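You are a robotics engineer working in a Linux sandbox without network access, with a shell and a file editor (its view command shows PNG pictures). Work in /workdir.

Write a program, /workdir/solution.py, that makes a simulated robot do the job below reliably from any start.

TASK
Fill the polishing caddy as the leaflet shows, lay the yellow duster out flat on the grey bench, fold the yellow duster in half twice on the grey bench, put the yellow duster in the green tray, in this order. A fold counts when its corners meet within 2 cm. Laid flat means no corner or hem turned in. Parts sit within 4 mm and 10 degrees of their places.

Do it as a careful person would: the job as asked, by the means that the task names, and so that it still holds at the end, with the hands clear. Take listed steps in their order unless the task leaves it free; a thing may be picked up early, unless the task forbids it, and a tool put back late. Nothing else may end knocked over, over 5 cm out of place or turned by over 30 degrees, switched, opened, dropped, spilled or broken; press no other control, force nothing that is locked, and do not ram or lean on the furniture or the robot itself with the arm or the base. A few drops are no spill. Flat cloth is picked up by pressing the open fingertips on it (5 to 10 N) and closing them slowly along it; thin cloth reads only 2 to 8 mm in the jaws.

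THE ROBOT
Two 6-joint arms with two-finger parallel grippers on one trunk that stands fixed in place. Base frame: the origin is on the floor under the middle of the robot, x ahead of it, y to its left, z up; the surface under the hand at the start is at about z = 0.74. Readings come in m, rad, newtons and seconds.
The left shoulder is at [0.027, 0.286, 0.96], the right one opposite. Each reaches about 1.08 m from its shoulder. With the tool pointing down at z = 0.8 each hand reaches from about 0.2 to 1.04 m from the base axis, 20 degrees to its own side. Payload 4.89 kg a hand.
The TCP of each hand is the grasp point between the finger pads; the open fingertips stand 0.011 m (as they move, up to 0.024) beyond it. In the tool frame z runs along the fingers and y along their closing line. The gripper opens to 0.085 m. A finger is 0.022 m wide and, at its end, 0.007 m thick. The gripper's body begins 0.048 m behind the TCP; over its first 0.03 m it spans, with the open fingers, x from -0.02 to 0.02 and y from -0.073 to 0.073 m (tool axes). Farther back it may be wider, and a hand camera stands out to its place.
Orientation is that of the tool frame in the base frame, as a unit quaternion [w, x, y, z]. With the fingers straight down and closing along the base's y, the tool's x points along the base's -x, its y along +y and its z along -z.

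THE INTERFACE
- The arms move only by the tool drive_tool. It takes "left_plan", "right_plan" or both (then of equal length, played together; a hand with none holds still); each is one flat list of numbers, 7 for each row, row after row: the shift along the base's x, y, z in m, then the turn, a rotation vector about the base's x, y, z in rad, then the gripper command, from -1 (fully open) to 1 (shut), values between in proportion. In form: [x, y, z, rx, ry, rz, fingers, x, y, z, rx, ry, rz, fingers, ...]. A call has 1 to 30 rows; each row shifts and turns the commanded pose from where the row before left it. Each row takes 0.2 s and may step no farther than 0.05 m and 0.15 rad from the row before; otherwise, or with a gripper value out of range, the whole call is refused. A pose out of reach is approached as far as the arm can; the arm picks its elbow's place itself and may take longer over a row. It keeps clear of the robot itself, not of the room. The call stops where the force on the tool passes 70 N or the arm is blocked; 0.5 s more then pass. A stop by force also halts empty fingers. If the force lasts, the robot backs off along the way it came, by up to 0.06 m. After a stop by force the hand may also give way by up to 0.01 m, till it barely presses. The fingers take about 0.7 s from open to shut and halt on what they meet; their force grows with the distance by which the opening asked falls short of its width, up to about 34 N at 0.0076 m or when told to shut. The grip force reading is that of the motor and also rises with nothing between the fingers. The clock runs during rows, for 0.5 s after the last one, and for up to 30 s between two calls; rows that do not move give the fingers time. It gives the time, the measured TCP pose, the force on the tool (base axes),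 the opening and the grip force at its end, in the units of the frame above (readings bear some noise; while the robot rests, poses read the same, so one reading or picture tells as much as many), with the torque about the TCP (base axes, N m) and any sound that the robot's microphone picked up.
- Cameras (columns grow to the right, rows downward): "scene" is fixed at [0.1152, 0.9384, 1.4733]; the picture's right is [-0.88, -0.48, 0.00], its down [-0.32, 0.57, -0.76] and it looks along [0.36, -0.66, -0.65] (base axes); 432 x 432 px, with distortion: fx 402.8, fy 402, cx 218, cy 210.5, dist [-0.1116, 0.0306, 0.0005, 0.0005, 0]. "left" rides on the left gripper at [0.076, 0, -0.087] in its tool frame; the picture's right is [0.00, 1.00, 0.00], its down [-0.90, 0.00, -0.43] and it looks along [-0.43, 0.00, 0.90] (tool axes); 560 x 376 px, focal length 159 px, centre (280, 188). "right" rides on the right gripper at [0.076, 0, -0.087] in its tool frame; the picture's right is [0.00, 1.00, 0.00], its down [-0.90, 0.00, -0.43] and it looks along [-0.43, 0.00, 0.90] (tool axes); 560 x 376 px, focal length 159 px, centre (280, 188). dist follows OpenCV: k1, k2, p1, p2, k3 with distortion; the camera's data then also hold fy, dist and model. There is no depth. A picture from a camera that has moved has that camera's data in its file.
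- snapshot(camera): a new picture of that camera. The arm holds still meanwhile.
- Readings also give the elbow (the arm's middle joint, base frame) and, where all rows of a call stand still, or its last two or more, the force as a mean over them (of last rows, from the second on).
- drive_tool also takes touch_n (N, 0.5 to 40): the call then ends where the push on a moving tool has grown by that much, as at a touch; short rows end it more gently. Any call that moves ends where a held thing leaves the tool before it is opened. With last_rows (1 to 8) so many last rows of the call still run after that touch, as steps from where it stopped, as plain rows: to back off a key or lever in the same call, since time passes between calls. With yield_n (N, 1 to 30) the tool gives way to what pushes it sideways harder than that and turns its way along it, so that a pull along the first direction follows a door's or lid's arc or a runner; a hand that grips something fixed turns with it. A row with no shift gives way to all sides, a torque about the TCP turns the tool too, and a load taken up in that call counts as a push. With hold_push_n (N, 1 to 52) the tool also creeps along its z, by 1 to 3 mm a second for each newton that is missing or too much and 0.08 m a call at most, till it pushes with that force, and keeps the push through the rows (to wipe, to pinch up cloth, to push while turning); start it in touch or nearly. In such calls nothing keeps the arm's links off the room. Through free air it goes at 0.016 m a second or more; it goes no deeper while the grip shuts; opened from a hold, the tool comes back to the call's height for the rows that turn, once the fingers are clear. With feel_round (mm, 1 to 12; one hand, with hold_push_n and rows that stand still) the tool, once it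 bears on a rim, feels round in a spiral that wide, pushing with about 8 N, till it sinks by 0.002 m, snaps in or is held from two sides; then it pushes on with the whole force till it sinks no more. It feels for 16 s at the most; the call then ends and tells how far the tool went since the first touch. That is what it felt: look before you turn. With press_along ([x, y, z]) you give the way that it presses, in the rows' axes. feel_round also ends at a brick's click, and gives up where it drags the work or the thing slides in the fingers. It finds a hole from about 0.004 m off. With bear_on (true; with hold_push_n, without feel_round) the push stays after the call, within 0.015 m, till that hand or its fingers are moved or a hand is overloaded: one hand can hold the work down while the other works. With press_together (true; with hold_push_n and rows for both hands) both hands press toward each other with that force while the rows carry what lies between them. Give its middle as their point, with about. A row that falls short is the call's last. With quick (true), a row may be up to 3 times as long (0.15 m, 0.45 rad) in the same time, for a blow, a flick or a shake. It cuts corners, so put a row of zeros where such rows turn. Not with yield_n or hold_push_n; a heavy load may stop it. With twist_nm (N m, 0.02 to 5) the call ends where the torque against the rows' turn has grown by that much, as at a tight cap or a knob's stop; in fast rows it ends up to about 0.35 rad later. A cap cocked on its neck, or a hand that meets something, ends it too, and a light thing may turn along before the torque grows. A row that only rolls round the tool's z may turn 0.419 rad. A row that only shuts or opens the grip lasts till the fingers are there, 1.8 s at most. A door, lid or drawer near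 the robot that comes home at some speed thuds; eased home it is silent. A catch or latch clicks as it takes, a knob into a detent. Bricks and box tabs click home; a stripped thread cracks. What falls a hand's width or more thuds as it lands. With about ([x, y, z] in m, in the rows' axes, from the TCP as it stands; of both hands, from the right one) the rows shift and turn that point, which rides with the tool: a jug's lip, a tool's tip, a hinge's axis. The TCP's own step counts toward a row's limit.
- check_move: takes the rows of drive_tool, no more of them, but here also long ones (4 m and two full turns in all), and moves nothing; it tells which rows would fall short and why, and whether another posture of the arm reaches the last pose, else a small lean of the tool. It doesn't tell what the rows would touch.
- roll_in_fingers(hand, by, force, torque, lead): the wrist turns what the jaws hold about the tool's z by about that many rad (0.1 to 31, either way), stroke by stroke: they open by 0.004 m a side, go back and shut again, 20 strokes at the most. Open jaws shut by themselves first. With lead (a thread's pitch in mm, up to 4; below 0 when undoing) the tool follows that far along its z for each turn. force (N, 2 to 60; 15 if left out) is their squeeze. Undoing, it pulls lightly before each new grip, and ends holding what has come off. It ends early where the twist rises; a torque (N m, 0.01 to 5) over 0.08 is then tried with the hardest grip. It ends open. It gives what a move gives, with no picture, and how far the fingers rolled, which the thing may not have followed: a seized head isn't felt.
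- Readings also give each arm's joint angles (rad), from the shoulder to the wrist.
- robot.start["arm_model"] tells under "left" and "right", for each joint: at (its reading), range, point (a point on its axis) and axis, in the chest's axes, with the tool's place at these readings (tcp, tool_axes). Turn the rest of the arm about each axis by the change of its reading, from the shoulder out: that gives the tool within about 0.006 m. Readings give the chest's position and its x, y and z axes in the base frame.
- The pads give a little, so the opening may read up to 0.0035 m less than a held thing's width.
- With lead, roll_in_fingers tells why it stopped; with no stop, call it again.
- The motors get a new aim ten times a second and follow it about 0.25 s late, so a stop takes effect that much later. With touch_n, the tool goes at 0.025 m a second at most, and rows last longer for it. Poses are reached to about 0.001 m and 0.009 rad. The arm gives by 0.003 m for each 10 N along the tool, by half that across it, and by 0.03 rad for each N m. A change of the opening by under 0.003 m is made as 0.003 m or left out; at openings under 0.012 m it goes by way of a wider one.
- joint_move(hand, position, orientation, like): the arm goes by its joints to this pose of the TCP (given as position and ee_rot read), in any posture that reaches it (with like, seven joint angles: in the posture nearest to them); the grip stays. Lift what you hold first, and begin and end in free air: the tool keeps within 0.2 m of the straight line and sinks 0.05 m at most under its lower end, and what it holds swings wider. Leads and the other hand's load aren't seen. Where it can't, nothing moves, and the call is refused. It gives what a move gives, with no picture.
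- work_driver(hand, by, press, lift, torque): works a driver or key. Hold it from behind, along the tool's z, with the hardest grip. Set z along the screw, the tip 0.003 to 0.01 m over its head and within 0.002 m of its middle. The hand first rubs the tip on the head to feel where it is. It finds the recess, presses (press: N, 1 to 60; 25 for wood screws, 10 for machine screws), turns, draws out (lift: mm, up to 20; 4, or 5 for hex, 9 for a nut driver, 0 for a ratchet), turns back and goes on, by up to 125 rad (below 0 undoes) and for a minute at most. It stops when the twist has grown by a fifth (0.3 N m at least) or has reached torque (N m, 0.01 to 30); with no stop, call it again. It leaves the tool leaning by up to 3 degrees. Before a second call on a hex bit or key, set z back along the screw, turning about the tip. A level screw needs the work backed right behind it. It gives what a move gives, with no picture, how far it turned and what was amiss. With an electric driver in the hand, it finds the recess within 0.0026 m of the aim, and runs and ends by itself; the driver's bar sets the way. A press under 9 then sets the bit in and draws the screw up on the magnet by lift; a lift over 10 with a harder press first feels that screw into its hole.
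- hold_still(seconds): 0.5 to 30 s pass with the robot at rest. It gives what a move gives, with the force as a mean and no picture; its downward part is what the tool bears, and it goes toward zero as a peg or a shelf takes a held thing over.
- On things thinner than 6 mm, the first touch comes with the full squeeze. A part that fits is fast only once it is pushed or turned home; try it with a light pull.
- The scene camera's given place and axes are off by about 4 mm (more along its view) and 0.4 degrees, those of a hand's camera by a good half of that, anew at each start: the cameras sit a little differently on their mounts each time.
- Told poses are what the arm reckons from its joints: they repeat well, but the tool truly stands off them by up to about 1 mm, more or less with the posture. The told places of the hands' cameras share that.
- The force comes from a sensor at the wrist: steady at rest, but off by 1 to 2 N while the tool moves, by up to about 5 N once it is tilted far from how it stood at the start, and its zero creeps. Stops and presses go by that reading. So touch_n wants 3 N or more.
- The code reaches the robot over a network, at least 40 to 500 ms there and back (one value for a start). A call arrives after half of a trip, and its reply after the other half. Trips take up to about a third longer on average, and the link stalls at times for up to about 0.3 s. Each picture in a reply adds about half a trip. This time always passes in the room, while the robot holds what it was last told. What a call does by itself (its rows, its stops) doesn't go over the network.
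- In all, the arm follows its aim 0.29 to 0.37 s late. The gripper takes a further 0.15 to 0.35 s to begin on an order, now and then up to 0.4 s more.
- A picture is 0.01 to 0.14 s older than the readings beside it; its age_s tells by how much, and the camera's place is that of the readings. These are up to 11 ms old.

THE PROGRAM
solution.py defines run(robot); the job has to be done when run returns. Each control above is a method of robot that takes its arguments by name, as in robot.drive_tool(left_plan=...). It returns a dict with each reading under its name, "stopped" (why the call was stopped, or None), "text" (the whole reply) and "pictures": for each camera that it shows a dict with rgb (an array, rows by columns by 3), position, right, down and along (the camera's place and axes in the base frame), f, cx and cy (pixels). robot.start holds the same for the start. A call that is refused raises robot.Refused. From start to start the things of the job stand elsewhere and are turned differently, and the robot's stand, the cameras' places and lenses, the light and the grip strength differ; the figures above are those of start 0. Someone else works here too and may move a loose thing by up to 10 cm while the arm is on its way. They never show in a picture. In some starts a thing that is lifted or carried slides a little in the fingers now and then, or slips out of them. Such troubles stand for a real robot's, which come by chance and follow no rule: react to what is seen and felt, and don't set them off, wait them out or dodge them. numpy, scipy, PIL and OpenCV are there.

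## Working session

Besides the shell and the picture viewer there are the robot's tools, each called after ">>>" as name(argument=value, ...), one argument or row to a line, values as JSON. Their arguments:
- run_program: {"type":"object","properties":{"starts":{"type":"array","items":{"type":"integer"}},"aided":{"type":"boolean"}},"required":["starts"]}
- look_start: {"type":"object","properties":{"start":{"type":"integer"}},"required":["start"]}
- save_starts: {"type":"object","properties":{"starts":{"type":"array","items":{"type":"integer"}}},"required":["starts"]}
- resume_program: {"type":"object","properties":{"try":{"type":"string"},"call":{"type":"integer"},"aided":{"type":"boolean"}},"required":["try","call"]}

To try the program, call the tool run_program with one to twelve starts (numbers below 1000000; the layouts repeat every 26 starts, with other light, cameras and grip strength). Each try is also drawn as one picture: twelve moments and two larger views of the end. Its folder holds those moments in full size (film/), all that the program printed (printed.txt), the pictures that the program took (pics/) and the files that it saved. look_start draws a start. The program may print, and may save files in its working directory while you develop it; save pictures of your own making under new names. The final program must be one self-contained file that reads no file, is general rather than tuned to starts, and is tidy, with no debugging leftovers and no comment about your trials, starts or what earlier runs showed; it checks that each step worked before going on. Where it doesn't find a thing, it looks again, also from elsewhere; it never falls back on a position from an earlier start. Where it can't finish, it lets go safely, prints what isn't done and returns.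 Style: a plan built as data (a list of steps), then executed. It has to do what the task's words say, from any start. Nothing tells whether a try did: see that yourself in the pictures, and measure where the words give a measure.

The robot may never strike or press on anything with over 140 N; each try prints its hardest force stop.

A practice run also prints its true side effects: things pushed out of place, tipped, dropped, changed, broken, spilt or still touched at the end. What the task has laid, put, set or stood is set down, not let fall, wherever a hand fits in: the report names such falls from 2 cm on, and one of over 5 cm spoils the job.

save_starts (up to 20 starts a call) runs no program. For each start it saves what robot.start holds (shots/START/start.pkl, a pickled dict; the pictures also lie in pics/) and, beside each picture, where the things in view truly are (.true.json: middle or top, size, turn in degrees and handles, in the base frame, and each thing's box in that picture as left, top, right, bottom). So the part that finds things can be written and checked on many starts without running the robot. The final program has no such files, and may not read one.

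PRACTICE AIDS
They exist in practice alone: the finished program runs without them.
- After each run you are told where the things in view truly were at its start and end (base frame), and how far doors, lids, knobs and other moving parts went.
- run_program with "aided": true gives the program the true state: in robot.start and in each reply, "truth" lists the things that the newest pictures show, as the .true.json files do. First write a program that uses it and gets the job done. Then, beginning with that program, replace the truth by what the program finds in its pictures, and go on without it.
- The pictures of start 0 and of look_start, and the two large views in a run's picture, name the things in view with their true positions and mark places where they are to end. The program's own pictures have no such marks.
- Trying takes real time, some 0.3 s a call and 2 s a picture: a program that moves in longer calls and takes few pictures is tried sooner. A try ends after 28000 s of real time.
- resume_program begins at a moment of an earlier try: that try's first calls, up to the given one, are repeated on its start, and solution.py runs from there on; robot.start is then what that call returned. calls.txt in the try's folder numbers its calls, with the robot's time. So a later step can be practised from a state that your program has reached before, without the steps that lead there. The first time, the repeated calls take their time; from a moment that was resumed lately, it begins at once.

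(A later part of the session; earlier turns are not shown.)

```bash
cd /workdir; cat src/p1_sight.py; cat dev/exp28.py; cat dev/cl2.py; cat dev/mk.sh dev/mkfull.sh dev/mkfinal.sh
```

```text
def find_box(grid, weight, size, yaws):
    """The rectangle of this size that covers most weight, and the mean weight under it."""
    best = None
    span = np.array(size) / grid.cell
    middle = (np.array(grid.shape[::-1]) - 1) / 2
    for yaw in yaws:
        spin = cv2.getRotationMatrix2D(tuple(middle), -math.degrees(yaw), 1.0)
        turned = cv2.warpAffine(weight.astype(np.float32), spin, grid.shape[::-1])
        mean = cv2.blur(turned, tuple(int(n) | 1 for n in span[::-1]), borderType=cv2.BORDER_CONSTANT)
        _, most, _, spot = cv2.minMaxLoc(cv2.GaussianBlur(mean, (0, 0), 1.0))
        if best is None or most > best[1]:
            best = Box(grid.place((cv2.invertAffineTransform(spin) @ [*spot, 1])[::-1]), yaw, size), most
    return best


def find_circle(view, guess, rims, reach, hollow=False):
    """The centre of level circles (radius, z) on one axis near a guess, and the share of their edge that was seen."""
    ring = heading(np.arange(48) * math.pi / 24)
    shade = np.sqrt(view.colour)

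    def slopes(centres, radii, z):
        xy = centres[:, None, None] + ring[:, None] * radii[:, None]
        points = np.concatenate([xy, np.full_like(xy[..., :1], z)], -1).reshape(len(centres), -1, 3)
        seen = view.sample(shade, points).reshape(len(centres), len(ring), len(radii), 3)
        rise = seen[:, :, 4:] - seen[:, :, :-4]
        return rise.sum(-1).clip(0) if hollow else np.linalg.norm(rise, axis=-1)

    pixel = (view.place[2] - rims[0][1]) / view.focal
    centres = Grid(guess[:2] - reach, guess[:2] + reach, pixel / 2).xy.reshape(-1, 2)
    votes = sum(np.sqrt(slopes(centres, r + np.arange(-2, 3) * pixel / 2.5, z)).sum((1, 2)) for r, z in rims)
    centre = centres[np.argmax(votes)]
    steps = np.arange(-9, 10) * pixel / 3
    for _ in range(3):
        misses = []
        for r, z in rims:
            slope = slopes(centre[None], r + steps, z)[0]
            peak = np.maximum(slope - 0.7 * slope.max(1, keepdims=True), 1e-9)
            misses.append(peak @ steps[2:-2] / peak.sum(1))
        fit = optimize.least_squares(
            lambda p: (np.array(misses) - ring @ p[:2] - p[2:, None]).ravel() / pixel, np.zeros(2 + len(rims)),
            loss="cauchy", f_scale=0.25, x_scale=pixel)
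        centre = centre + fit.x[:2]
    return centre, np.mean(np.abs(fit.fun) < 0.4)


class Part:
    """A round part: painted bands (top, radius, paint) from the foot up, in mm, and how it is gripped and seen."""

    def __init__(self, name, bands, foot, pocket, grip, rims):
        self.name = name
        self.height = bands[-1][0] / 1000
        self.radius = max(r for _, r, _ in bands) / 1000
        self.pocket = np.array(pocket[:2]) / 1000
        self.bore = pocket[2] / 1000
        self.grip = grip / 1000
        self.rims = np.array(rims) / 1000
        self.paints = sorted({foot, *(paint for _, _, paint in bands)})
        self.marks = [k for k, paint in enumerate(self.paints) if paint not in ("metal", "white", "black")]
        self.coarse, self.fine = (self.surface(bands, foot, spacing) for spacing in (9, 3.5))

    def surface(self, bands, foot, spacing):
        """Patches of the surface about the part's middle: places, outward areas and paints."""
        strips = [((0, 0), (bands[0][1], 0), foot)]
        for (low, _, _), (high, r, paint), (_, above, _) in zip([(0, 0, "")] + bands, bands, bands[1:] + [(0, 0, "")]):
            strips.append(((r, low), (r, high), paint))
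            if above < r:
                strips.append(((r, high), (above, high), paint))
        places, areas, paints = [], [], []
        for start, end, paint in strips:
            along = np.subtract(end, start)
            rings = math.ceil(np.linalg.norm(along) / spacing)
            for r, z in start + np.outer((np.arange(rings) + 0.5) / rings, along):
                count = max(4, round(2 * math.pi * r / spacing))
                for out in heading((np.arange(count) + z) * 2 * math.pi / count):
                    places.append(at(out * r, z) / 1000 - UP * self.height / 2)
                    areas.append(at(out * along[1], -along[0]) * 2e-6 * math.pi * r / count / rings)
                    paints.append(self.paints.index(paint))
        return np.array(places), np.array(areas), np.array(paints)

    def support(self, view, signs, centres, axis, patches):
        """For each centre: the signs of the part's paints summed over its outline, and that outline's area in pixels."""
        places, areas, paints = patches
        spin = upright_to(axis)
        q = ((centres - view.place) @ view.axes.T)[:, None] + places @ spin.T @ view.axes.T
        depth = np.maximum(q[..., 2], 0.02)
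        size = np.maximum(-(q * (areas @ spin.T @ view.axes.T)).sum(-1), 0) * view.focal ** 2 / depth ** 3
        px = (q[..., :2] / depth[..., None] * view.focal + view.centre).astype(np.float32)
        rows = view.rgb.shape[0]
        seen = cv2.remap(signs, px[..., 0], px[..., 1].clip(0, rows - 1) + np.float32(paints * rows), cv2.INTER_LINEAR)
        return (seen * size).sum(1), size.sum(1)


class Pose:
    """Where a part is: its middle and the direction of its top."""

    def __init__(self, part, centre, axis=UP, fit=1.0):
        self.part, self.centre, self.axis, self.fit = part, np.array(centre, float), unit(axis), fit

    def standing(self):
        return self.axis[2] > 0.8

    def along(self, height):
        return self.centre + self.axis * (height - self.part.height / 2)

    def points(self):
        return self.centre + self.part.coarse[0] @ upright_to(self.axis).T


TIN = Part("wax tin", [(36, 26, "green")], "metal", (-25, 80, 26.9), 21, [(26, 35)])
WOOL = Part("steel wool", [(15, 21, "steel"), (36.5, 21, "paper"), (48, 21, "steel")], "steel",
            (-25, 13, 21.9), 25, [(21, 47)])
CREAM = Part("cream pot", [(3, 16, "metal"), (30, 16, "cream"), (33.5, 16, "metal"), (41, 16, "cream")], "metal",
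             (-25, -89, 16.8), 23, [(16, 40)])
RED = Part("red pot", [(3, 16, "metal"), (30, 16, "red"), (33.5, 16, "metal"), (41, 16, "red")], "metal",
           (-25, -42, 16.8), 23, [(16, 40)])
BRUSH = Part("brush", [(66, 9, "handle"), (84, 8.5, "brass"), (104, 9.5, "bristle")], "handle",
             (37, -68, 9.8), 45, [(9.5, 103)])
OIL = Part("oil bottle", [(20, 14, "orange"), (51, 14, "white"), (62, 14, "orange"), (74, 7.5, "black"),
                          (92, 2.5, "black")], "orange", (37, -12, 14.8), 40, [(14, 60), (7.5, 72)])
POLISH = Part("polish bottle", [(19.5, 19, "blue"), (62.5, 19, "white"), (76, 19, "blue"), (82, 11, "blue"),
                                (97, 11, "white")], "blue", (37, 55, 19.8), 50, [(19, 71), (11, 96)])
PLAINEST_FIRST = (POLISH, OIL, TIN, RED, CREAM, WOOL, BRUSH)


def find_pocket(view, caddy, part, reach):
    return find_circle(view, caddy.place(part.pocket), [(part.bore, CADDY_Z)], reach, hollow=True)


def find_mount(views, caddy):
    """How a camera truly sits (shift and turn in its own axes), from views of the empty pockets; and the caddy's pose."""
    sights = []
    for view, part in itertools.product(views, PLAINEST_FIRST):
        column, row = view.project(at(caddy.place(part.pocket), CADDY_Z))
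        if 30 < row < CLEAR_ROWS - 20 and 100 < column < 460:
            centre, share = find_pocket(view, caddy, part, 0.012)
            if share > 0.5:
                sights.append((view, view.project(at(centre, CADDY_Z)), part.pocket))

    def misses(p):
        box = Box(p[6:8], p[8], CADDY_SIZE)
        gaps = [view.remounted(p[:6]).on_plane(pixel, CADDY_Z)[:2] - box.place(pocket) for view, pixel, pocket in sights]
        return np.r_[np.ravel(gaps) / 0.0003, p[:3] / 0.006, p[3:6] / 0.012]

    fit = optimize.least_squares(misses, np.r_[np.zeros(6), caddy.centre, caddy.yaw], loss="soft_l1", x_scale=0.003)
    return fit.x[:6], Box(fit.x[6:8], fit.x[8], CADDY_SIZE), np.sum(np.abs(fit.fun[:-6]) < 3) // 2


class Layout:
    """The board, the caddy and the parts, as last seen."""

    def __init__(self):
        self.board = self.caddy = None
        self.poses = {}

    def find_board(self, view):
        grid = Grid(view.place[:2] - 0.45, view.place[:2] + 0.45, 0.002)
        wood = np.maximum(view.match("board"), view.match("caddy")) - view.match("bench") - view.match("floor") / 2
        wood[CLEAR_ROWS + 20:] = 0
        box, fit = find_box(grid, view.sample(wood, grid.points(BOARD_Z)), BOARD_SIZE, np.radians(np.arange(-20, 21)))
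        if fit > 0.5:
            self.board = box
        return fit > 0.5

    def find_caddy(self, view):
        grid = Grid(self.board.centre - 0.32, self.board.centre + 0.32, 0.0015)
        brown = view.sample(view.match("caddy") * 1.3 - 0.3 - view.match("board") / 2, grid.points(CADDY_Z))
        last = self.caddy.yaw if self.caddy else self.board.yaw
        rough, _ = find_box(grid, brown, CADDY_SIZE, last + np.radians(np.arange(-60, 61, 6)))
        box, fit = find_box(grid, brown, CADDY_SIZE, rough.yaw + np.radians(np.arange(-4, 4.1, 0.5)))
        if fit > 0.2:
            self.caddy = box
        return fit > 0.2

    def ground(self, points):
        """The height of what a part would stand on."""
        return np.select([self.caddy.outside(points) < 0, self.board.outside(points) < 0.01], [CADDY_Z, BOARD_Z], BENCH_Z)

    def background(self, view):
        """How well each pixel fits what lies behind the parts there."""
        if view.behind is None:
            caddy = np.minimum(*(self.caddy.outside(view.on_plane(view.pixels, z)) for z in (CADDY_Z, BOARD_Z)))
            board = self.board.outside(view.on_plane(view.pixels, BOARD_Z))
            fits = [np.maximum(view.match("duster"), 0.25), view.match("floor") * (board > 0.025),
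                    np.maximum(view.match("caddy"), view.match("bristle")) * (caddy < 0.004)]
            for paint, where, spread in (("board", board < 0.004, (0.05, 0.07, 0.2)),
                                         ("bench", board > -0.004, (0.035, 0.03, 0.17))):
                share = ((view.match(paint) > 0.6) & where).astype(np.float32)[..., None]
                sums = cv2.blur(np.dstack([view.tone * share, share]), (41, 41))
                miss = (cv2.blur(view.tone, (2, 2)) - sums[..., :3] / (sums[..., 3:] + 1e-4)) / spread
                fits.append(where * (sums[..., 3] > 0.02) / (1 + 0.3 * (miss ** 2).sum(-1) ** 2))
            view.behind = np.max(fits, axis=0)
        return view.behind

    def signs(self, view, part, others):
        """For each paint of the part, stacked: up to 1 where a pixel shows it, down to -1 where it shows background."""
        clear = np.zeros(view.rgb.shape[:2], np.uint8)
        clear[1:CLEAR_ROWS] = 1
        for pose in others:
            cv2.fillConvexPoly(clear, cv2.convexHull(view.project(pose.points()).clip(-999, 999).astype(np.int32)), 0)
        behind = self.background(view)
        return np.vstack([(view.match(p) * (1 - 0.15 * behind) - behind) * clear for p in part.paints]).astype(np.float32)

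    def search(self, part, views, region, standing=1.1):
        """The pose of a part that best fits the views, standing or lying, within a region of the bench."""
        others = [pose for other, pose in self.poses.items() if other is not part]
        signs = [self.signs(view, part, others) for view in views]
        xy = Grid(*region, 0.005).xy.reshape(-1, 2)
        lying = np.c_[heading(np.arange(12) * math.pi / 6), np.zeros(12)]
        starts = []
        for axes, height, count in (([UP], part.height / 2, 3000), (lying, part.radius, 700)):
            centres = np.c_[xy, self.ground(xy) + height]
            hints = []
            for view, sign in zip(views, signs):
                shown = sign.reshape(-1, *view.rgb.shape[:2]).clip(0)[part.marks].max(0)
                blur = 0.6 * max(part.radius, part.height / 3) * view.focal / (view.place[2] - BENCH_Z)
                hints.append(view.sample(cv2.GaussianBlur(shown, (0, 0), blur), centres[None])[0])
            centres = centres[np.argsort(-np.sqrt(hints).sum(0))[:count]]
            sums = np.array([sum(part.support(v, s, centres, axis, part.coarse)[0] for v, s in zip(views, signs))
                             for axis in axes])
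            way, spot = np.unravel_index(np.argmax(sums), sums.shape)
            starts.append(Pose(part, centres[spot], axes[way]))
        starts.append(Pose(part, starts[1].centre, -starts[1].axis))

        def merit(entry):
            """A part that has toppled off the board mostly points away from it."""
            score, pose = entry
            away = unit(pose.centre[:2] - self.board.centre) @ pose.axis[:2]
            return score * (standing if pose.standing() else 1 + 0.04 * away * (self.board.outside(pose.centre) > 0))

        return max((self.settle(pose, views, signs) for pose in starts), key=merit)[1]

    @staticmethod
    def settle(pose, views, signs, slack=(0.02, 0.02, 0.008, 0.4, 0.4)):
        """Shifts and tilts a pose until it fits best; gives its score and the new pose."""
        part, spin = pose.part, upright_to(pose.axis)

        def moved(p):
            p = p * (0.004, 0.004, 0.004, 0.1, 0.1)
            return pose.centre + p[:3], unit(spin @ [p[3], p[4], 1]), (p ** 2 / np.square(slack)).sum()

        def tally(p):
            centre, axis, _ = moved(p)
            return np.sum([part.support(v, s, centre[None], axis, part.fine) for v, s in zip(views, signs)], axis=0)[:, 0]

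        area = tally(np.zeros(5))[1]
        best = optimize.minimize(lambda p: 0.05 * moved(p)[2] - tally(p)[0] / area, np.zeros(5), method="Nelder-Mead",
                                 options=dict(initial_simplex=np.vstack([np.zeros(5), np.eye(5)]), xatol=0.03, fatol=1e-3))
        score, seen = tally(best.x)
        return -best.fun * area, Pose(part, *moved(best.x)[:2], score / seen)
def rel(robot,a,tag,cam='scene',hand='left'):
    robot.snapshot(camera=cam); o=own(robot); t=robot.thing('yellow duster')
    print(tag,'xy',spread_of(o[:,:2]),'3d',spread_of(o),mm(o-o.mean(0)),'tcp',mm(o.mean(0)-a.place(hand)),'top',t['top_z'],'gap',a.gap(hand)); return o
def scoop3(a,d,edge,way,lean,gap,depth,usual=-0.95,dz=-0.0005):
    axes = leaning(closing_along(way,usual), way, lean)
    toe = axes[:, 2] * tip_reach(gap) - axes[:, 1] * np.sign(axes[2, 1]) * (gap / 2 + 0.007)
    before, under = edge+way*0.012, edge-way*depth
    a.move("left", (at(before, 0.85) - toe, axes, gap), (at(before, BENCH_Z + 0.01) - toe,))
    a.go("left", (at(before, BENCH_Z - 0.01) - toe,), touch_n=3); f0=a.force('left')
    a.go("left", (at(under - toe[:2], a.place("left")[2] + dz),), step=0.012); print('F',f0,a.force('left'),mm(a.place('left')+toe))
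    a.go("left", (None, None, 0.0), (None,))
    d.tighten('left')
def run(robot):
    robot=Spy(robot); a=resumed(robot); d=DusterWork(a,None); h='left'
    d.origin=np.array([0.445,0.097])
    V='ab'[(RUN-66)%2]; print(V)
    box=d.outline().box; w=box.axes[1]
    scoop3(a,d,box.place((0.005,box.size[1]/2)),w,0.6,0.045,0.018); rel(robot,a,'scooped')
    d.carry({h:[(a.place(h)+at(w*0.055,0),)]}); box.centre=box.centre+w*0.051
    prof=[(0.12,0.83,0.3),(0.07,0.88,0.0),(0.0,0.89,-0.3),(-0.06,0.868,-0.6),(-0.115,0.825,-0.8),(-0.143,0.777,-0.8)]
    P=[(at(box.place((0.005,y)),z),leaning(closing_along(w),w,l)) for y,z,l in prof]
    d.carry({h:P[:2]}); rel(robot,a,'mid','left'); d.carry({h:P[2:]})
    d.release(h,gap=0.022)
    box=d.outline().box; rel(robot,a,'start')
    tray=Box((0.655,0.464),math.radians(-2),(0.23,0.23))
    way=-box.axes[0]; edge=box.place((-box.size[0]/2,0))
    scoop3(a,d,edge,way,0.8,0.05,0.02,usual=0.95); rel(robot,a,'tight')
    if V=='a':
        T=tray.axes[1]; ax=leaning(closing_along(T),T,0.6)
        mid=unit(T+way); p=a.place(h)
        d.carry({h:[(at(p[:2]+0.01*way,0.79),),(at(p[:2]+0.08*T+0.01*way,0.8),leaning(closing_along(mid,0.95),mid,0.6)),(at(tray.place((-0.04,-0.2)),0.81),ax)]}); rel(robot,a,'turned')
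        d.carry({h:[(at(tray.place((0,-0.115)),0.825),ax)]}); rel(robot,a,'rim')
        d.carry({h:[(at(tray.place((0,r)),z),ax) for r,z in ((-0.02, 0.81), (0.04, 0.785), (0.073, 0.777))]}); rel(robot,a,'in')
    else:
        T=-tray.axes[0]; p=a.place(h)
        def A(l,T=T): return leaning(closing_along(T,0.95),T,l)
        d.carry({h:[(at(p[:2]-0.01*way,0.84),A(0.5,way)),(at(p[:2]-0.06*way,0.91),A(0.2,way)),(at(p[:2]-0.09*way,0.95),)]})
        d.carry({h:[(at(tray.centre-0.09*T,0.95),A(0.2))]+[(None,)]*3}); rel(robot,a,'hang')
        d.carry({h:[(at(tray.centre+r*T,z),A(l)) for r,z,l in ((-0.09,0.922,0.2),(-0.045,0.893,0.3),(0.005,0.86,0.4),(0.05,0.82,0.6),(0.078,0.777,0.6))]}); rel(robot,a,'in')
    d.release(h,gap=0.022); a.look_down_on(h,tray.centre,1.0); rel(robot,a,'end')
import os
RUN=int(os.path.basename(os.getcwd())[:3]) if os.path.basename(os.getcwd())[:3].isdigit() else 0
def own(robot): return np.array(robot.thing('yellow duster')['own_corners'])
def resumed(robot):
    a=Arms.__new__(Arms); a.robot=robot; a.state=robot.hold_still(seconds=0.5); a.asked={h:(0.0 if a.gap(h)<0.012 else a.gap(h)) for h in HANDS}; a.mount={h:np.zeros(6) for h in HANDS}; return a
def must(ok):
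    if not ok: raise RuntimeError('stopped')
def spread_of(o): return round(1000*max(np.linalg.norm(p-q) for p in o for q in o))
def mm(x): return (np.array(x)*1000).round().astype(int).tolist()
def pinchV(a,spots,gap,push,rows=2):
    must(a.follow({h:[(at(q,0.82),R,gap),(at(q,0.754+tip_reach(gap)),)] for h,(q,R) in spots.items()}))
    a.follow({h:[(at(q,0.745),)] for h,(q,R) in spots.items()},touch_n=4)
    a.follow({h:[(None,),(None,),(None,)] for h in spots},hold_push_n=push)
    tq=[a.state[h+'_torque'] for h in spots]
    a.follow({h:[(None,)]+[(None,None,gap*(1-(k+1)/rows)) for k in range(rows)]+[(None,)] for h in spots},hold_push_n=push)
    return tq
#!/bin/bash
cd /workdir; cat src/p0_core.py src/p1_sight.py src/p2_caddy.py $(ls src/p3_*.py 2>/dev/null) dev/devlog.py dev/cl2.py dev/$1.py > solution.py && python -c "import solution"
#!/bin/bash
cd /workdir; cat src/p0_core.py src/p1_sight.py src/p2_caddy.py src/p3_duster.py src/p4_plan.py dev/devlog.py dev/cl2.py dev/${1:-run_full}.py > solution.py && python -c "import solution"
#!/bin/bash
cd /workdir; cat src/p0_core.py src/p1_sight.py src/p2_caddy.py src/p3_duster.py src/p4_plan.py > solution.py && python -c "import solution" && wc -l solution.py
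```

```bash
cd /workdir; for r in 055 056 057 058 059 060 061 062 063 064 066 067; do echo "== $r"; grep -v "^$" runs/${r}_start11/printed.txt | cut -c1-230 | head -16; done; cat dev/devlog.py
```

```text
== 055
True [5, 131]
scooped spread 312 [[61, 16, -34], [56, 18, -37], [76, -293, -46], [76, -291, -39]] top 0.785 gap 0.004
0 spread 306 [[59, 26, -32], [54, 26, -37], [76, -274, -90], [76, -272, -84]] top 0.828 gap 0.004
1 spread 279 [[57, 35, -22], [53, 37, -26], [76, -215, -143], [76, -213, -137]] top 0.882 gap 0.004
2 spread 226 [[67, 25, -25], [59, 36, -24], [75, -144, -160], [75, -142, -154]] top 0.901 gap 0.004
3 spread 155 [[71, 26, -19], [66, 35, -25], [75, -75, -134], [75, -73, -128]] top 0.877 gap 0.0035
4 spread 81 [[70, 31, -20], [68, 34, -23], [74, -19, -84], [74, -17, -77]] top 0.831 gap 0.0035
5 spread 48 [[72, 28, -10], [68, 35, -10], [71, 5, -47], [71, 6, -41]] top 0.804 gap 0.0035
end spread 30 [[-2, -16, 3], [2, -7, 7], [-2, 11, -6], [0, 13, -4]] top 0.761 gap 0.0851
[161, 172] [139, -84]
== 056
True [5, 131]
scooped spread 311 [[61, 16, -36], [55, 17, -39], [75, -293, -47], [75, -291, -40]] top 0.783 gap 0.004
0 spread 314 [[65, 26, -26], [58, 30, -33], [77, -282, -59], [77, -278, -53]] top 0.795 gap 0.004
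1 spread 285 [[64, 36, -13], [57, 44, -7], [76, -231, -79], [76, -228, -73]] top 0.823 gap 0.0035
2 spread 193 [[72, 22, -22], [70, 31, -25], [75, -151, -89], [75, -148, -83]] top 0.842 gap 0.0035
3 spread 126 [[72, 23, -18], [70, 31, -24], [75, -82, -79], [75, -79, -73]] top 0.83 gap 0.0035
4 spread 75 [[75, 17, -6], [70, 32, -12], [74, -26, -59], [74, -24, -52]] top 0.811 gap 0.0035
5 spread 55 [[74, 14, 1], [68, 34, -4], [71, -2, -46], [71, -1, -39]] top 0.802 gap 0.0035
end spread 20 [[2, -11, 1], [1, -3, 9], [-2, 6, -8], [-2, 7, -4]] top 0.763 gap 0.0851
[162, 168] [139, -88]
== 057
True [4, 131]
scooped spread 312 [[63, 17, -33], [57, 19, -35], [76, -292, -46], [76, -291, -39]] top 0.782 gap 0.0044
dragged spread 313 [[63, 15, -36], [58, 16, -39], [74, -296, -47], [74, -294, -40]] top 0.782 gap 0.0044
[4, 135]
down spread 69 [[69, 33, -11], [65, 42, -4], [70, -19, -36], [70, -18, -31]] top 0.794 gap 0.004
end spread 24 [[-1, -5, 1], [3, 10, 10], [-1, -3, -9], [-1, -3, -4]] top 0.762 gap 0.0851
[163, 160] [135, -25] [6, 5, 5, 7]
end spread 35 [[3, 6, 2], [7, 19, 5], [-4, -13, -7], [-5, -12, -1]] top 0.767 gap 0.0851
== 058
True [4, 141]
scooped spread 315 [[61, 10, -46], [57, 12, -46], [76, -302, -46], [76, -300, -40]] top 0.782 gap 0.0024
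dragged spread 315 [[61, 10, -47], [58, 11, -47], [74, -304, -47], [75, -302, -41]] top 0.782 gap 0.0024
[5, 143]
down spread 71 [[64, 42, -9], [57, 49, 0], [73, -10, -36], [73, -9, -29]] top 0.795 gap 0.002
end spread 22 [[-3, -5, 2], [0, 9, 9], [1, -3, -9], [1, -2, -2]] top 0.763 gap 0.0851
[160, 160] [135, -23] [3, 5, 4, 6]
== 059
start spread 21 [[-3, -4, 2], [-3, 6, 8], [4, -1, -10], [4, 1, -2]] from tcp [6, -102, -281] top 0.763 gap 0.0851
toe [592, 167, 739]
under spread 20 [[-3, -5, 2], [-3, 5, 8], [4, -1, -10], [3, 1, -2]] from tcp [72, -139, -23] top 0.763 gap 0.0451
shut spread 23 [[-3, -1, 4], [-3, 8, 8], [4, -5, -10], [4, -2, -2]] from tcp [72, -148, -23] top 0.765 gap 0.0029
tight spread 24 [[-3, -1, 3], [-3, 10, 8], [3, -6, -10], [3, -3, -2]] from tcp [73, -146, -37] top 0.776 gap 0.0029
rim spread 32 [[-1, 6, 2], [-1, 16, 8], [1, -12, -9], [1, -10, -1]] from tcp [67, -134, -75] top 0.814 gap 0.0029
in spread 35 [[-2, 8, 3], [-2, 18, 7], [1, -13, -9], [1, -11, -2]] from tcp [71, -157, -24] top 0.768 gap 0.0029
end spread 34 [[-2, 8, 3], [-2, 17, 7], [1, -13, -9], [1, -11, -2]] from tcp [70, -180, -147] top 0.767 gap 0.022
== 060
start spread 21 [[-3, -5, 3], [-3, 6, 8], [4, -2, -10], [4, 0, -2]] from tcp [5, -102, -279] top 0.763 gap 0.0851
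toe [591, 166, 740]
under spread 21 [[-3, -5, 3], [-3, 6, 8], [4, -2, -10], [4, 1, -2]] from tcp [72, -154, -21] top 0.763 gap 0.0304
shut spread 23 [[-3, -6, 2], [-3, 8, 9], [3, -3, -10], [3, -1, -2]] from tcp [72, -162, -21] top 0.766 gap 0.0015
tight spread 24 [[-3, -5, 3], [-3, 10, 9], [2, -3, -10], [2, -1, -2]] from tcp [72, -161, -35] top 0.775 gap 0.0015
rim spread 25 [[-2, -4, 4], [0, 15, 6], [1, -6, -8], [1, -5, -1]] from tcp [57, -153, -75] top 0.808 gap 0.0015
in spread 35 [[-3, -8, 2], [0, 23, 6], [1, -9, -8], [1, -7, -1]] from tcp [79, -169, -25] top 0.778 gap 0.0015
end spread 35 [[-3, -8, 2], [0, 24, 7], [1, -8, -7], [1, -6, -1]] from tcp [78, -193, -148] top 0.774 gap 0.0224
== 061
C
start spread 24 [[-3, -4, 3], [-3, 8, 10], [2, -3, -11], [2, -1, -4]] from tcp [4, -102, -279] top 0.763 gap 0.0851
pressed spread 24 [[-3, -4, 3], [-3, 8, 11], [2, -3, -10], [2, -1, -3]] from tcp [76, -143, -53] top 0.763 gap 0.02
pressed spread 24 [[-3, -4, 3], [-2, 8, 11], [2, -3, -10], [3, -1, -3]] from tcp [23, -143, -53] top 0.762 gap 0.02
pressed spread 24 [[-3, -4, 3], [-2, 7, 11], [2, -3, -10], [3, -1, -3]] from tcp [133, -145, -52] top 0.763 gap 0.02
tight spread 27 [[-2, -1, 3], [-2, 11, 10], [2, -7, -10], [2, -5, -2]] from tcp [73, -146, -37] top 0.776 gap 0.0024
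rim spread 33 [[0, 5, 2], [0, 16, 9], [0, -11, -10], [0, -9, -2]] from tcp [66, -135, -74] top 0.813 gap 0.0024
in spread 36 [[-1, 7, 2], [0, 18, 7], [1, -14, -9], [1, -12, -2]] from tcp [71, -158, -25] top 0.773 gap 0.0029
end spread 35 [[-2, 7, 2], [0, 18, 7], [0, -13, -9], [0, -12, -2]] from tcp [70, -180, -147] top 0.77 gap 0.0216
== 062
E
tight spread 307 [[8, 152, 0], [6, 154, 0], [-9, -154, 0], [-4, -153, 1]] from tcp [57, 136, -47] top 0.782 gap 0.0035
start spread 14 [[2, 1, -4], [-6, 1, -4], [2, -5, 6], [0, 4, 0]] from tcp [0, 228, -286] top 0.768 gap 0.0847
tight spread 21 [[2, 2, -6], [-5, 2, -6], [2, -5, 12], [1, 1, 1]] from tcp [73, -14, -51] top 0.767 gap 0.0
Traceback (most recent call last):
  File "solution.py", line 1358, in run
    d.carry({h:[(at(a.place("left"), 0.83),),(at(tray.place((0.008,-0.115)),0.84),axes)]}); rel(robot,a,'rim')
    ~~~~~~~^^^^^^^^^^^^^^^^^^^^^^^^^^^^^^^^^^^^^^^^^^^^^^^^^^^^^^^^^^^^^^^^^^^^^^^^^^^^^^^
  File "solution.py", line 1042, in carry
    raise Trouble("the duster slipped out of the fingers")
<run_path>.Trouble: the duster slipped out of the fingers
== 063
D
start spread 21 [[-4, -3, 3], [-2, 7, 9], [2, -2, -10], [2, 0, -3]] from tcp [5, -102, -280] top 0.763 gap 0.0851
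tight spread 21 [[-3, -4, 3], [-2, 6, 9], [2, -3, -10], [2, -1, -3]] from tcp [75, -143, -42] top 0.784 gap 0.0024
rim spread 32 [[-1, 6, 2], [0, 15, 8], [0, -11, -10], [-1, -9, -2]] from tcp [65, -137, -74] top 0.813 gap 0.0024
in spread 33 [[-1, 7, 4], [0, 16, 8], [1, -13, -8], [1, -11, -2]] from tcp [71, -158, -25] top 0.767 gap 0.0029
end spread 33 [[-1, 8, 4], [0, 17, 7], [1, -12, -8], [1, -11, -2]] from tcp [70, -181, -145] top 0.767 gap 0.0216
== 064
0
tight spread 313 [[10, 154, 0], [7, 156, 0], [-2, -156, 0], [-13, -154, 1]] from tcp [64, 132, -47] top 0.774 gap 0.002
start spread 180 [[-2, 60, -6], [-6, 63, -7], [46, -109, -7], [-37, -13, 21]] from tcp [8, 92, -282] top 0.779 gap 0.0851
tight spread 178 [[-4, 56, 6], [-12, 56, 0], [54, -108, -17], [-39, -5, 11]] from tcp [55, -41, -31] top 0.788 gap 0.0059
rim spread 180 [[3, 55, 20], [-4, 54, 12], [37, -104, -57], [-36, -5, 23]] from tcp [48, -42, -43] top 0.836 gap 0.0059
in spread 191 [[1, 60, -3], [-6, 61, -7], [42, -124, -6], [-38, 4, 14]] from tcp [49, -49, -24] top 0.781 gap 0.0059
end spread 196 [[1, 63, -4], [-3, 64, -4], [35, -128, -1], [-34, 2, 8]] from tcp [55, -68, -151] top 0.781 gap 0.022
== 066
a
F [ 1.5 -0.4  1.1] [1.  2.4 3.4] [585, 240, 739]
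scooped xy 311 3d 311 [[-5, 152, 5], [-12, 155, 4], [8, -155, -7], [8, -153, 0]] tcp [67, -135, -38] top 0.782 gap 0.0048
mid xy 257 3d 282 [[-2, 126, 56], [-6, 129, 56], [4, -128, -60], [4, -126, -53]] tcp [64, -93, -79] top 0.875 gap 0.0048
start xy 14 3d 17 [[6, -6, 0], [6, 2, 7], [-6, 1, -5], [-5, 2, -3]] tcp [2, -101, -284] top 0.76 gap 0.0847
F [ 1.6 -0.9 -1. ] [ 0.8 -1.   1.5] [513, 64, 739]
tight xy 14 3d 15 [[7, -6, 1], [4, 2, 5], [-5, 1, -4], [-5, 2, -2]] tcp [154, -68, -44] top 0.774 gap 0.0011
Traceback (most recent call last):
  File "solution.py", line 1400, in run
    d.carry({h:[(at(p[:2]+0.01*way,0.79),),(at(p[:2]+0.08*T+0.01*way,0.8),leaning(closing_along(mid,0.95),mid,0.6)),(at(tray.place((-0.04,-0.2)),0.81),ax)]}); rel(robot,a,'turned')
    ~~~~~~~^^^^^^^^^^^^^^^^^^^^^^^^^^^^^^^^^^^^^^^^^^^^^^^^^^^^^^^^^^^^^^^^^^^^^^^^^^^^^^^^^^^^^^^^^^^^^^^^^^^^^^^^^^^^^^^^^^^^^^^^^^^^^^^^^^^^^^^^^^^^^^^^^^
  File "solution.py", line 1056, in carry
== 067
b
F [0.9 0.3 1.1] [0.7 3.  3.7] [584, 240, 739]
scooped xy 311 3d 311 [[-5, 153, 6], [-11, 155, 3], [7, -155, -7], [7, -153, 0]] tcp [68, -136, -38] top 0.78 gap 0.0044
mid xy 261 3d 286 [[-6, 128, 59], [-11, 130, 56], [8, -130, -61], [8, -128, -55]] tcp [67, -95, -79] top 0.874 gap 0.004
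start xy 10 3d 20 [[1, -6, -1], [-1, 5, 11], [0, 0, -8], [1, 2, -3]] tcp [5, -104, -282] top 0.763 gap 0.0851
F [ 1.5 -0.6 -1.3] [ 0.1 -0.7  1.3] [522, 70, 739]
tight xy 9 3d 15 [[1, -5, 0], [-1, 4, 7], [0, 0, -7], [1, 2, -1]] tcp [143, -77, -42] top 0.78 gap 0.0029
hang xy 66 3d 79 [[18, -13, 16], [36, -7, 22], [-27, 14, -21], [-28, 7, -17]] tcp [-17, -46, -184] top 0.935 gap 0.0029
in xy 67 3d 67 [[20, -29, 0], [22, -13, 3], [-20, 25, -3], [-23, 17, -2]] tcp [122, -62, -30] top 0.795 gap 0.0029
end xy 68 3d 68 [[20, -29, 1], [23, -13, 3], [-20, 26, -3], [-23, 18, -2]] tcp [-33, -59, -252] top 0.792 gap 0.0216

# ---------------------------------------------------------------- dev only
import json as _json, time as _time, pickle as _pickle
class Spy:
    """Logs calls, and keeps pictures with their truth."""
    def __init__(s, robot):
        s.r = robot; s.start = robot.start; s.Refused = robot.Refused; s.n = 0; s.t0 = _time.time(); s.last = s.rd = robot.start; s.k = 0
        s.log = open('log.txt', 'w')
    def __getattr__(s, name):
        f = getattr(s.r, name)
        def call(**kw):
            r = f(**kw); s.n += 1
            if name == 'check_move': return r
            s.last = r
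            if 'time' in r: s.rd = r
            o = {k: (len(v) // 7 if k.endswith('_plan') else v) for k, v in kw.items()}
            hs = [h for h in ('left', 'right') if h + '_plan' in kw or kw.get('hand') == h]
            line = f"#{s.n} t={r.get('time','')} real={_time.time()-s.t0:.0f} {name} {o} " + ' '.join(f"{h}:p={r[h+'_position']} F={r[h+'_wrist_force']} gap={r[h+'_finger_gap']} gf={r[h+'_grasp_force']}" for h in hs)
            if r.get('stopped'): line += ' STOP ' + r['stopped'][:110]
            extra = [l for l in r['text'].split('\n') if not l.startswith(('left', 'right', 'chest', 'time', 'taken', 'stopped in'))]
            if extra: line += ' TEXT ' + ' | '.join(extra)[:300]
            if name == 'snapshot':
                s.k += 1
                _pickle.dump({**s.rd, **r}, open(f'snap{s.k:03d}_{kw["camera"]}.pkl', 'wb'))
                line += f' snap{s.k:03d}'
                d = s.thing('yellow duster')
                if d and s.cloth: line += f" open={d['lies_open']} top={d['top_z']} own={d['own_corners']}"
            s.log.write(line + '\n'); s.log.flush()
            return r
        return call
    cloth = True
    def thing(s, name):
        for t in s.last.get('truth') or []:
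            if t['name'] == name: return t
    def note(s, *a):
        s.log.write('   ' + ' '.join(str(np.round(x, 4).tolist()) if isinstance(x, (np.ndarray, float)) else str(x) for x in a) + '\n'); s.log.flush()
```

View /workdir/view/a.png

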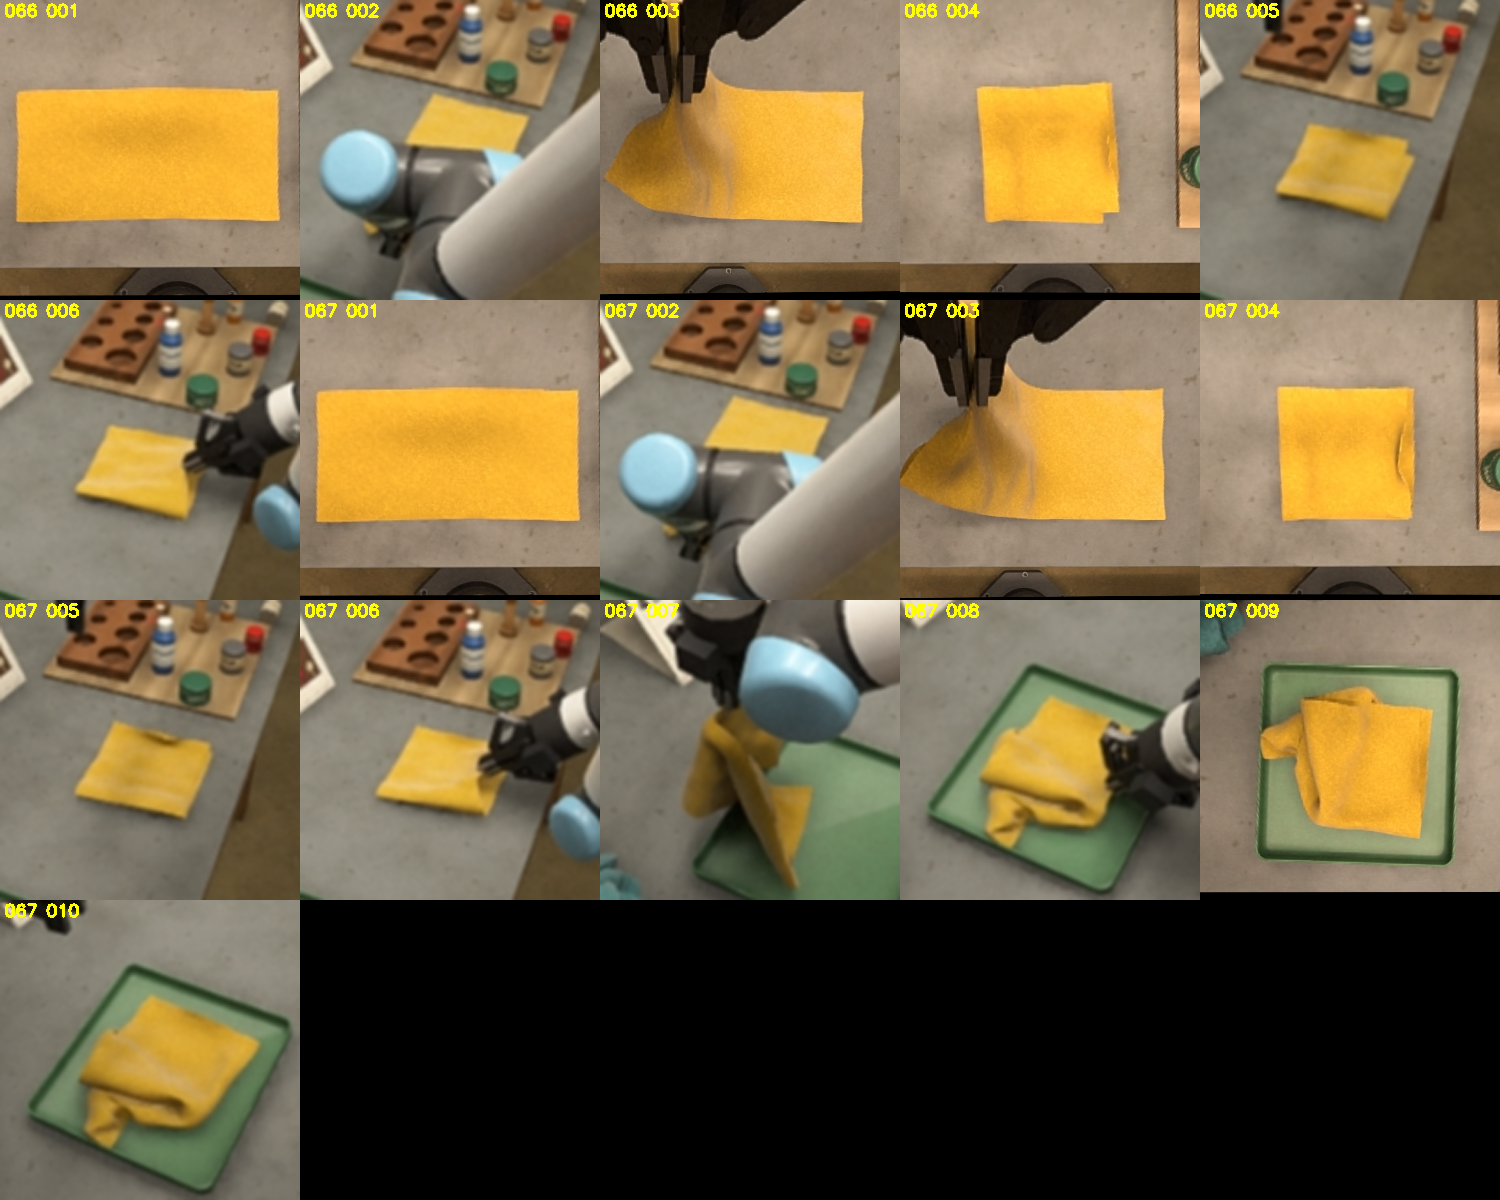

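```bash
cd /workdir; sed -n 205,260p runs/067_start11/calls.txt | cut -c1-150; cat runs/067_start11/log.txt | cut -c1-200 | head -40
```

```text
205 450.2 s drive_tool
206 451.2 s drive_tool
207 454.3 s drive_tool
208 454.4 s snapshot
209 455.4 s drive_tool
210 455.4 s snapshot
211 456.5 s hold_still
212 457.4 s drive_tool
213 457.4 s snapshot
214 459.8 s drive_tool
215 461.3 s drive_tool
216 462.6 s drive_tool
217 464.4 s drive_tool
218 466.5 s drive_tool
219 466.6 s snapshot
220 467.7 s drive_tool
221 469.5 s drive_tool
222 469.6 s snapshot
223 472.5 s drive_tool
224 473.9 s drive_tool
225 476.2 s drive_tool
226 477.3 s drive_tool
227 478.7 s drive_tool
228 478.8 s snapshot
229 479.0 s snapshot
230 482.9 s drive_tool
231 484.3 s drive_tool
232 485.6 s drive_tool
233 487.4 s drive_tool
234 489.5 s drive_tool
235 489.6 s snapshot
236 491.9 s drive_tool
237 495.9 s drive_tool
238 496.0 s snapshot
239 498.7 s drive_tool
240 498.7 s snapshot
241 500.2 s drive_tool
242 502.3 s drive_tool
243 505.2 s drive_tool
244 505.2 s snapshot
245 505.3 s snapshot
#1 t=456.5 real=1 hold_still {'seconds': 0.5} 
#2 t=457.4 real=2 drive_tool {'left_plan': 1} left:p=[0.6566, 0.0969, 1.0301] F=[0.2, -0.2, 1.0] gap=0.0851 gf=0.1
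#3 t= real=3 snapshot {'camera': 'left'}  snap001 open=0.52 top=0.75 own=[[0.661, 0.253, 0.741], [0.658, 0.255, 0.741], [0.66, -0.063, 0.741], [0.66, -0.061, 0.748]]
#4 t=459.8 real=7 drive_tool {'left_plan': 8} left:p=[0.5841, 0.2566, 0.785] F=[0.8, 0.8, 0.2] gap=0.0451 gf=0.1
#5 t=461.3 real=9 drive_tool {'left_plan': 1, 'touch_n': 3} left:p=[0.5849, 0.257, 0.7735] F=[0.9, 0.3, 1.1] gap=0.0449 gf=0.0 STOP stopped in row 1 (left hand): the force on the tool changed by as mu
#6 t=462.6 real=13 drive_tool {'left_plan': 3} left:p=[0.584, 0.2282, 0.7735] F=[0.7, 3.0, 3.7] gap=0.0451 gf=0.8
#7 t=464.4 real=21 drive_tool {'left_plan': 2} left:p=[0.5846, 0.2276, 0.7722] F=[-0.1, 0.9, 0.0] gap=0.0044 gf=35.7
#8 t=466.5 real=31 drive_tool {'left_plan': 7} left:p=[0.5849, 0.2277, 0.7865] F=[0.4, 0.9, -0.1] gap=0.0044 gf=36.0
#9 t= real=33 snapshot {'camera': 'scene'}  snap002 open=0.49 top=0.78 own=[[0.648, 0.245, 0.754], [0.642, 0.247, 0.751], [0.66, -0.063, 0.741], [0.66, -0.061, 0.748]]
#10 t=467.7 real=39 drive_tool {'left_plan': 2} left:p=[0.5838, 0.2827, 0.7864] F=[0.3, -0.1, 0.1] gap=0.0044 gf=36.1
#11 t=469.5 real=51 drive_tool {'left_plan': 6} left:p=[0.585, 0.219, 0.8807] F=[0.3, -0.2, 0.5] gap=0.004 gf=36.1
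#12 t= real=52 snapshot {'camera': 'left'}  snap003 open=0.4 top=0.874 own=[[0.646, 0.252, 0.861], [0.641, 0.254, 0.858], [0.66, -0.006, 0.741], [0.66, -0.004, 0.747]]
#13 t=472.5 real=72 drive_tool {'left_plan': 11} left:p=[0.5871, 0.0059, 0.7766] F=[0.9, -0.4, 1.4] gap=0.0035 gf=36.2
#14 t=473.9 real=79 drive_tool {'left_plan': 2} left:p=[0.5871, 0.006, 0.7765] F=[1.0, -0.6, 1.4] gap=0.0216 gf=0.0
#15 t=476.2 real=86 drive_tool {'left_plan': 8} left:p=[0.5874, -0.0224, 0.9005] F=[-0.1, 0.0, 0.1] gap=0.0216 gf=0.1
#16 t=477.3 real=88 drive_tool {'left_plan': 2} left:p=[0.5874, -0.0224, 0.9494] F=[0.8, 0.4, 0.2] gap=0.0216 gf=0.0
#17 t=478.7 real=90 drive_tool {'left_plan': 4} left:p=[0.6553, 0.0976, 1.0305] F=[-0.2, -0.4, 0.6] gap=0.0851 gf=0.1
#18 t= real=91 snapshot {'camera': 'left'}  snap004 open=0.27 top=0.763 own=[[0.661, -0.012, 0.748], [0.659, -0.002, 0.76], [0.66, -0.007, 0.741], [0.661, -0.005, 0.746]]
#19 t= real=92 snapshot {'camera': 'scene'}  snap005 open=0.27 top=0.763 own=[[0.661, -0.012, 0.748], [0.659, -0.002, 0.76], [0.66, -0.007, 0.741], [0.661, -0.005, 0.746]]
#20 t=482.9 real=97 drive_tool {'left_plan': 16} left:p=[0.4986, 0.0698, 0.7875] F=[1.8, -1.0, -1.3] gap=0.0504 gf=0.0
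#21 t=484.3 real=99 drive_tool {'left_plan': 1, 'touch_n': 3} left:p=[0.4984, 0.0705, 0.7766] F=[1.5, -0.6, -1.3] gap=0.0504 gf=0.1 STOP stopped in row 1 (left hand): the force on the tool changed by 
#22 t=485.6 real=104 drive_tool {'left_plan': 3} left:p=[0.5288, 0.0696, 0.7765] F=[0.1, -0.7, 1.3] gap=0.0504 gf=0.0
#23 t=487.4 real=118 drive_tool {'left_plan': 2} left:p=[0.5297, 0.07, 0.7764] F=[1.7, -0.7, -0.9] gap=0.0029 gf=35.6
#24 t=489.5 real=141 drive_tool {'left_plan': 7} left:p=[0.529, 0.0695, 0.7896] F=[1.9, -0.7, -2.2] gap=0.0029 gf=36.0
#25 t= real=143 snapshot {'camera': 'scene'}  snap006 open=0.25 top=0.78 own=[[0.673, -0.013, 0.748], [0.671, -0.004, 0.755], [0.672, -0.008, 0.741], [0.673, -0.006, 0.747]]
#26 t=491.9 real=162 drive_tool {'left_plan': 8} left:p=[0.6194, 0.0704, 0.9505] F=[1.1, -0.1, -0.3] gap=0.0029 gf=35.5
#27 t=495.9 real=182 drive_tool {'left_plan': 17} left:p=[0.7449, 0.4608, 0.9503] F=[1.0, -0.7, 0.1] gap=0.0029 gf=36.2
#28 t= real=183 snapshot {'camera': 'scene'}  snap007 open=0.13 top=0.935 own=[[0.746, 0.402, 0.782], [0.764, 0.408, 0.788], [0.701, 0.429, 0.745], [0.7, 0.422, 0.749]]
#29 t=498.7 real=202 drive_tool {'left_plan': 10} left:p=[0.5771, 0.467, 0.7777] F=[1.9, -0.9, -0.5] gap=0.0029 gf=35.6
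#30 t= real=203 snapshot {'camera': 'scene'}  snap008 open=0.25 top=0.795 own=[[0.719, 0.376, 0.748], [0.721, 0.392, 0.751], [0.679, 0.43, 0.745], [0.676, 0.422, 0.746]]
#31 t=500.2 real=210 drive_tool {'left_plan': 2} left:p=[0.5772, 0.4667, 0.777] F=[1.6, -0.8, -0.5] gap=0.0216 gf=0.1
#32 t=502.3 real=214 drive_tool {'left_plan': 7} left:p=[0.5544, 0.4673, 0.8995] F=[0.7, 0.1, 0.5] gap=0.0216 gf=0.1
#33 t=505.2 real=218 drive_tool {'left_plan': 11} left:p=[0.7316, 0.4638, 0.9996] F=[0.1, -0.1, 0.4] gap=0.0216 gf=0.1
#34 t= real=219 snapshot {'camera': 'left'}  snap009 open=0.27 top=0.792 own=[[0.719, 0.375, 0.749], [0.722, 0.391, 0.751], [0.679, 0.43, 0.745], [0.676, 0.422, 0.746]]
#35 t= real=220 snapshot {'camera': 'scene'}  snap010 open=0.27 top=0.792 own=[[0.719, 0.375, 0.749], [0.722, 0.391, 0.751], [0.679, 0.43, 0.745], [0.676, 0.422, 0.746]]
```

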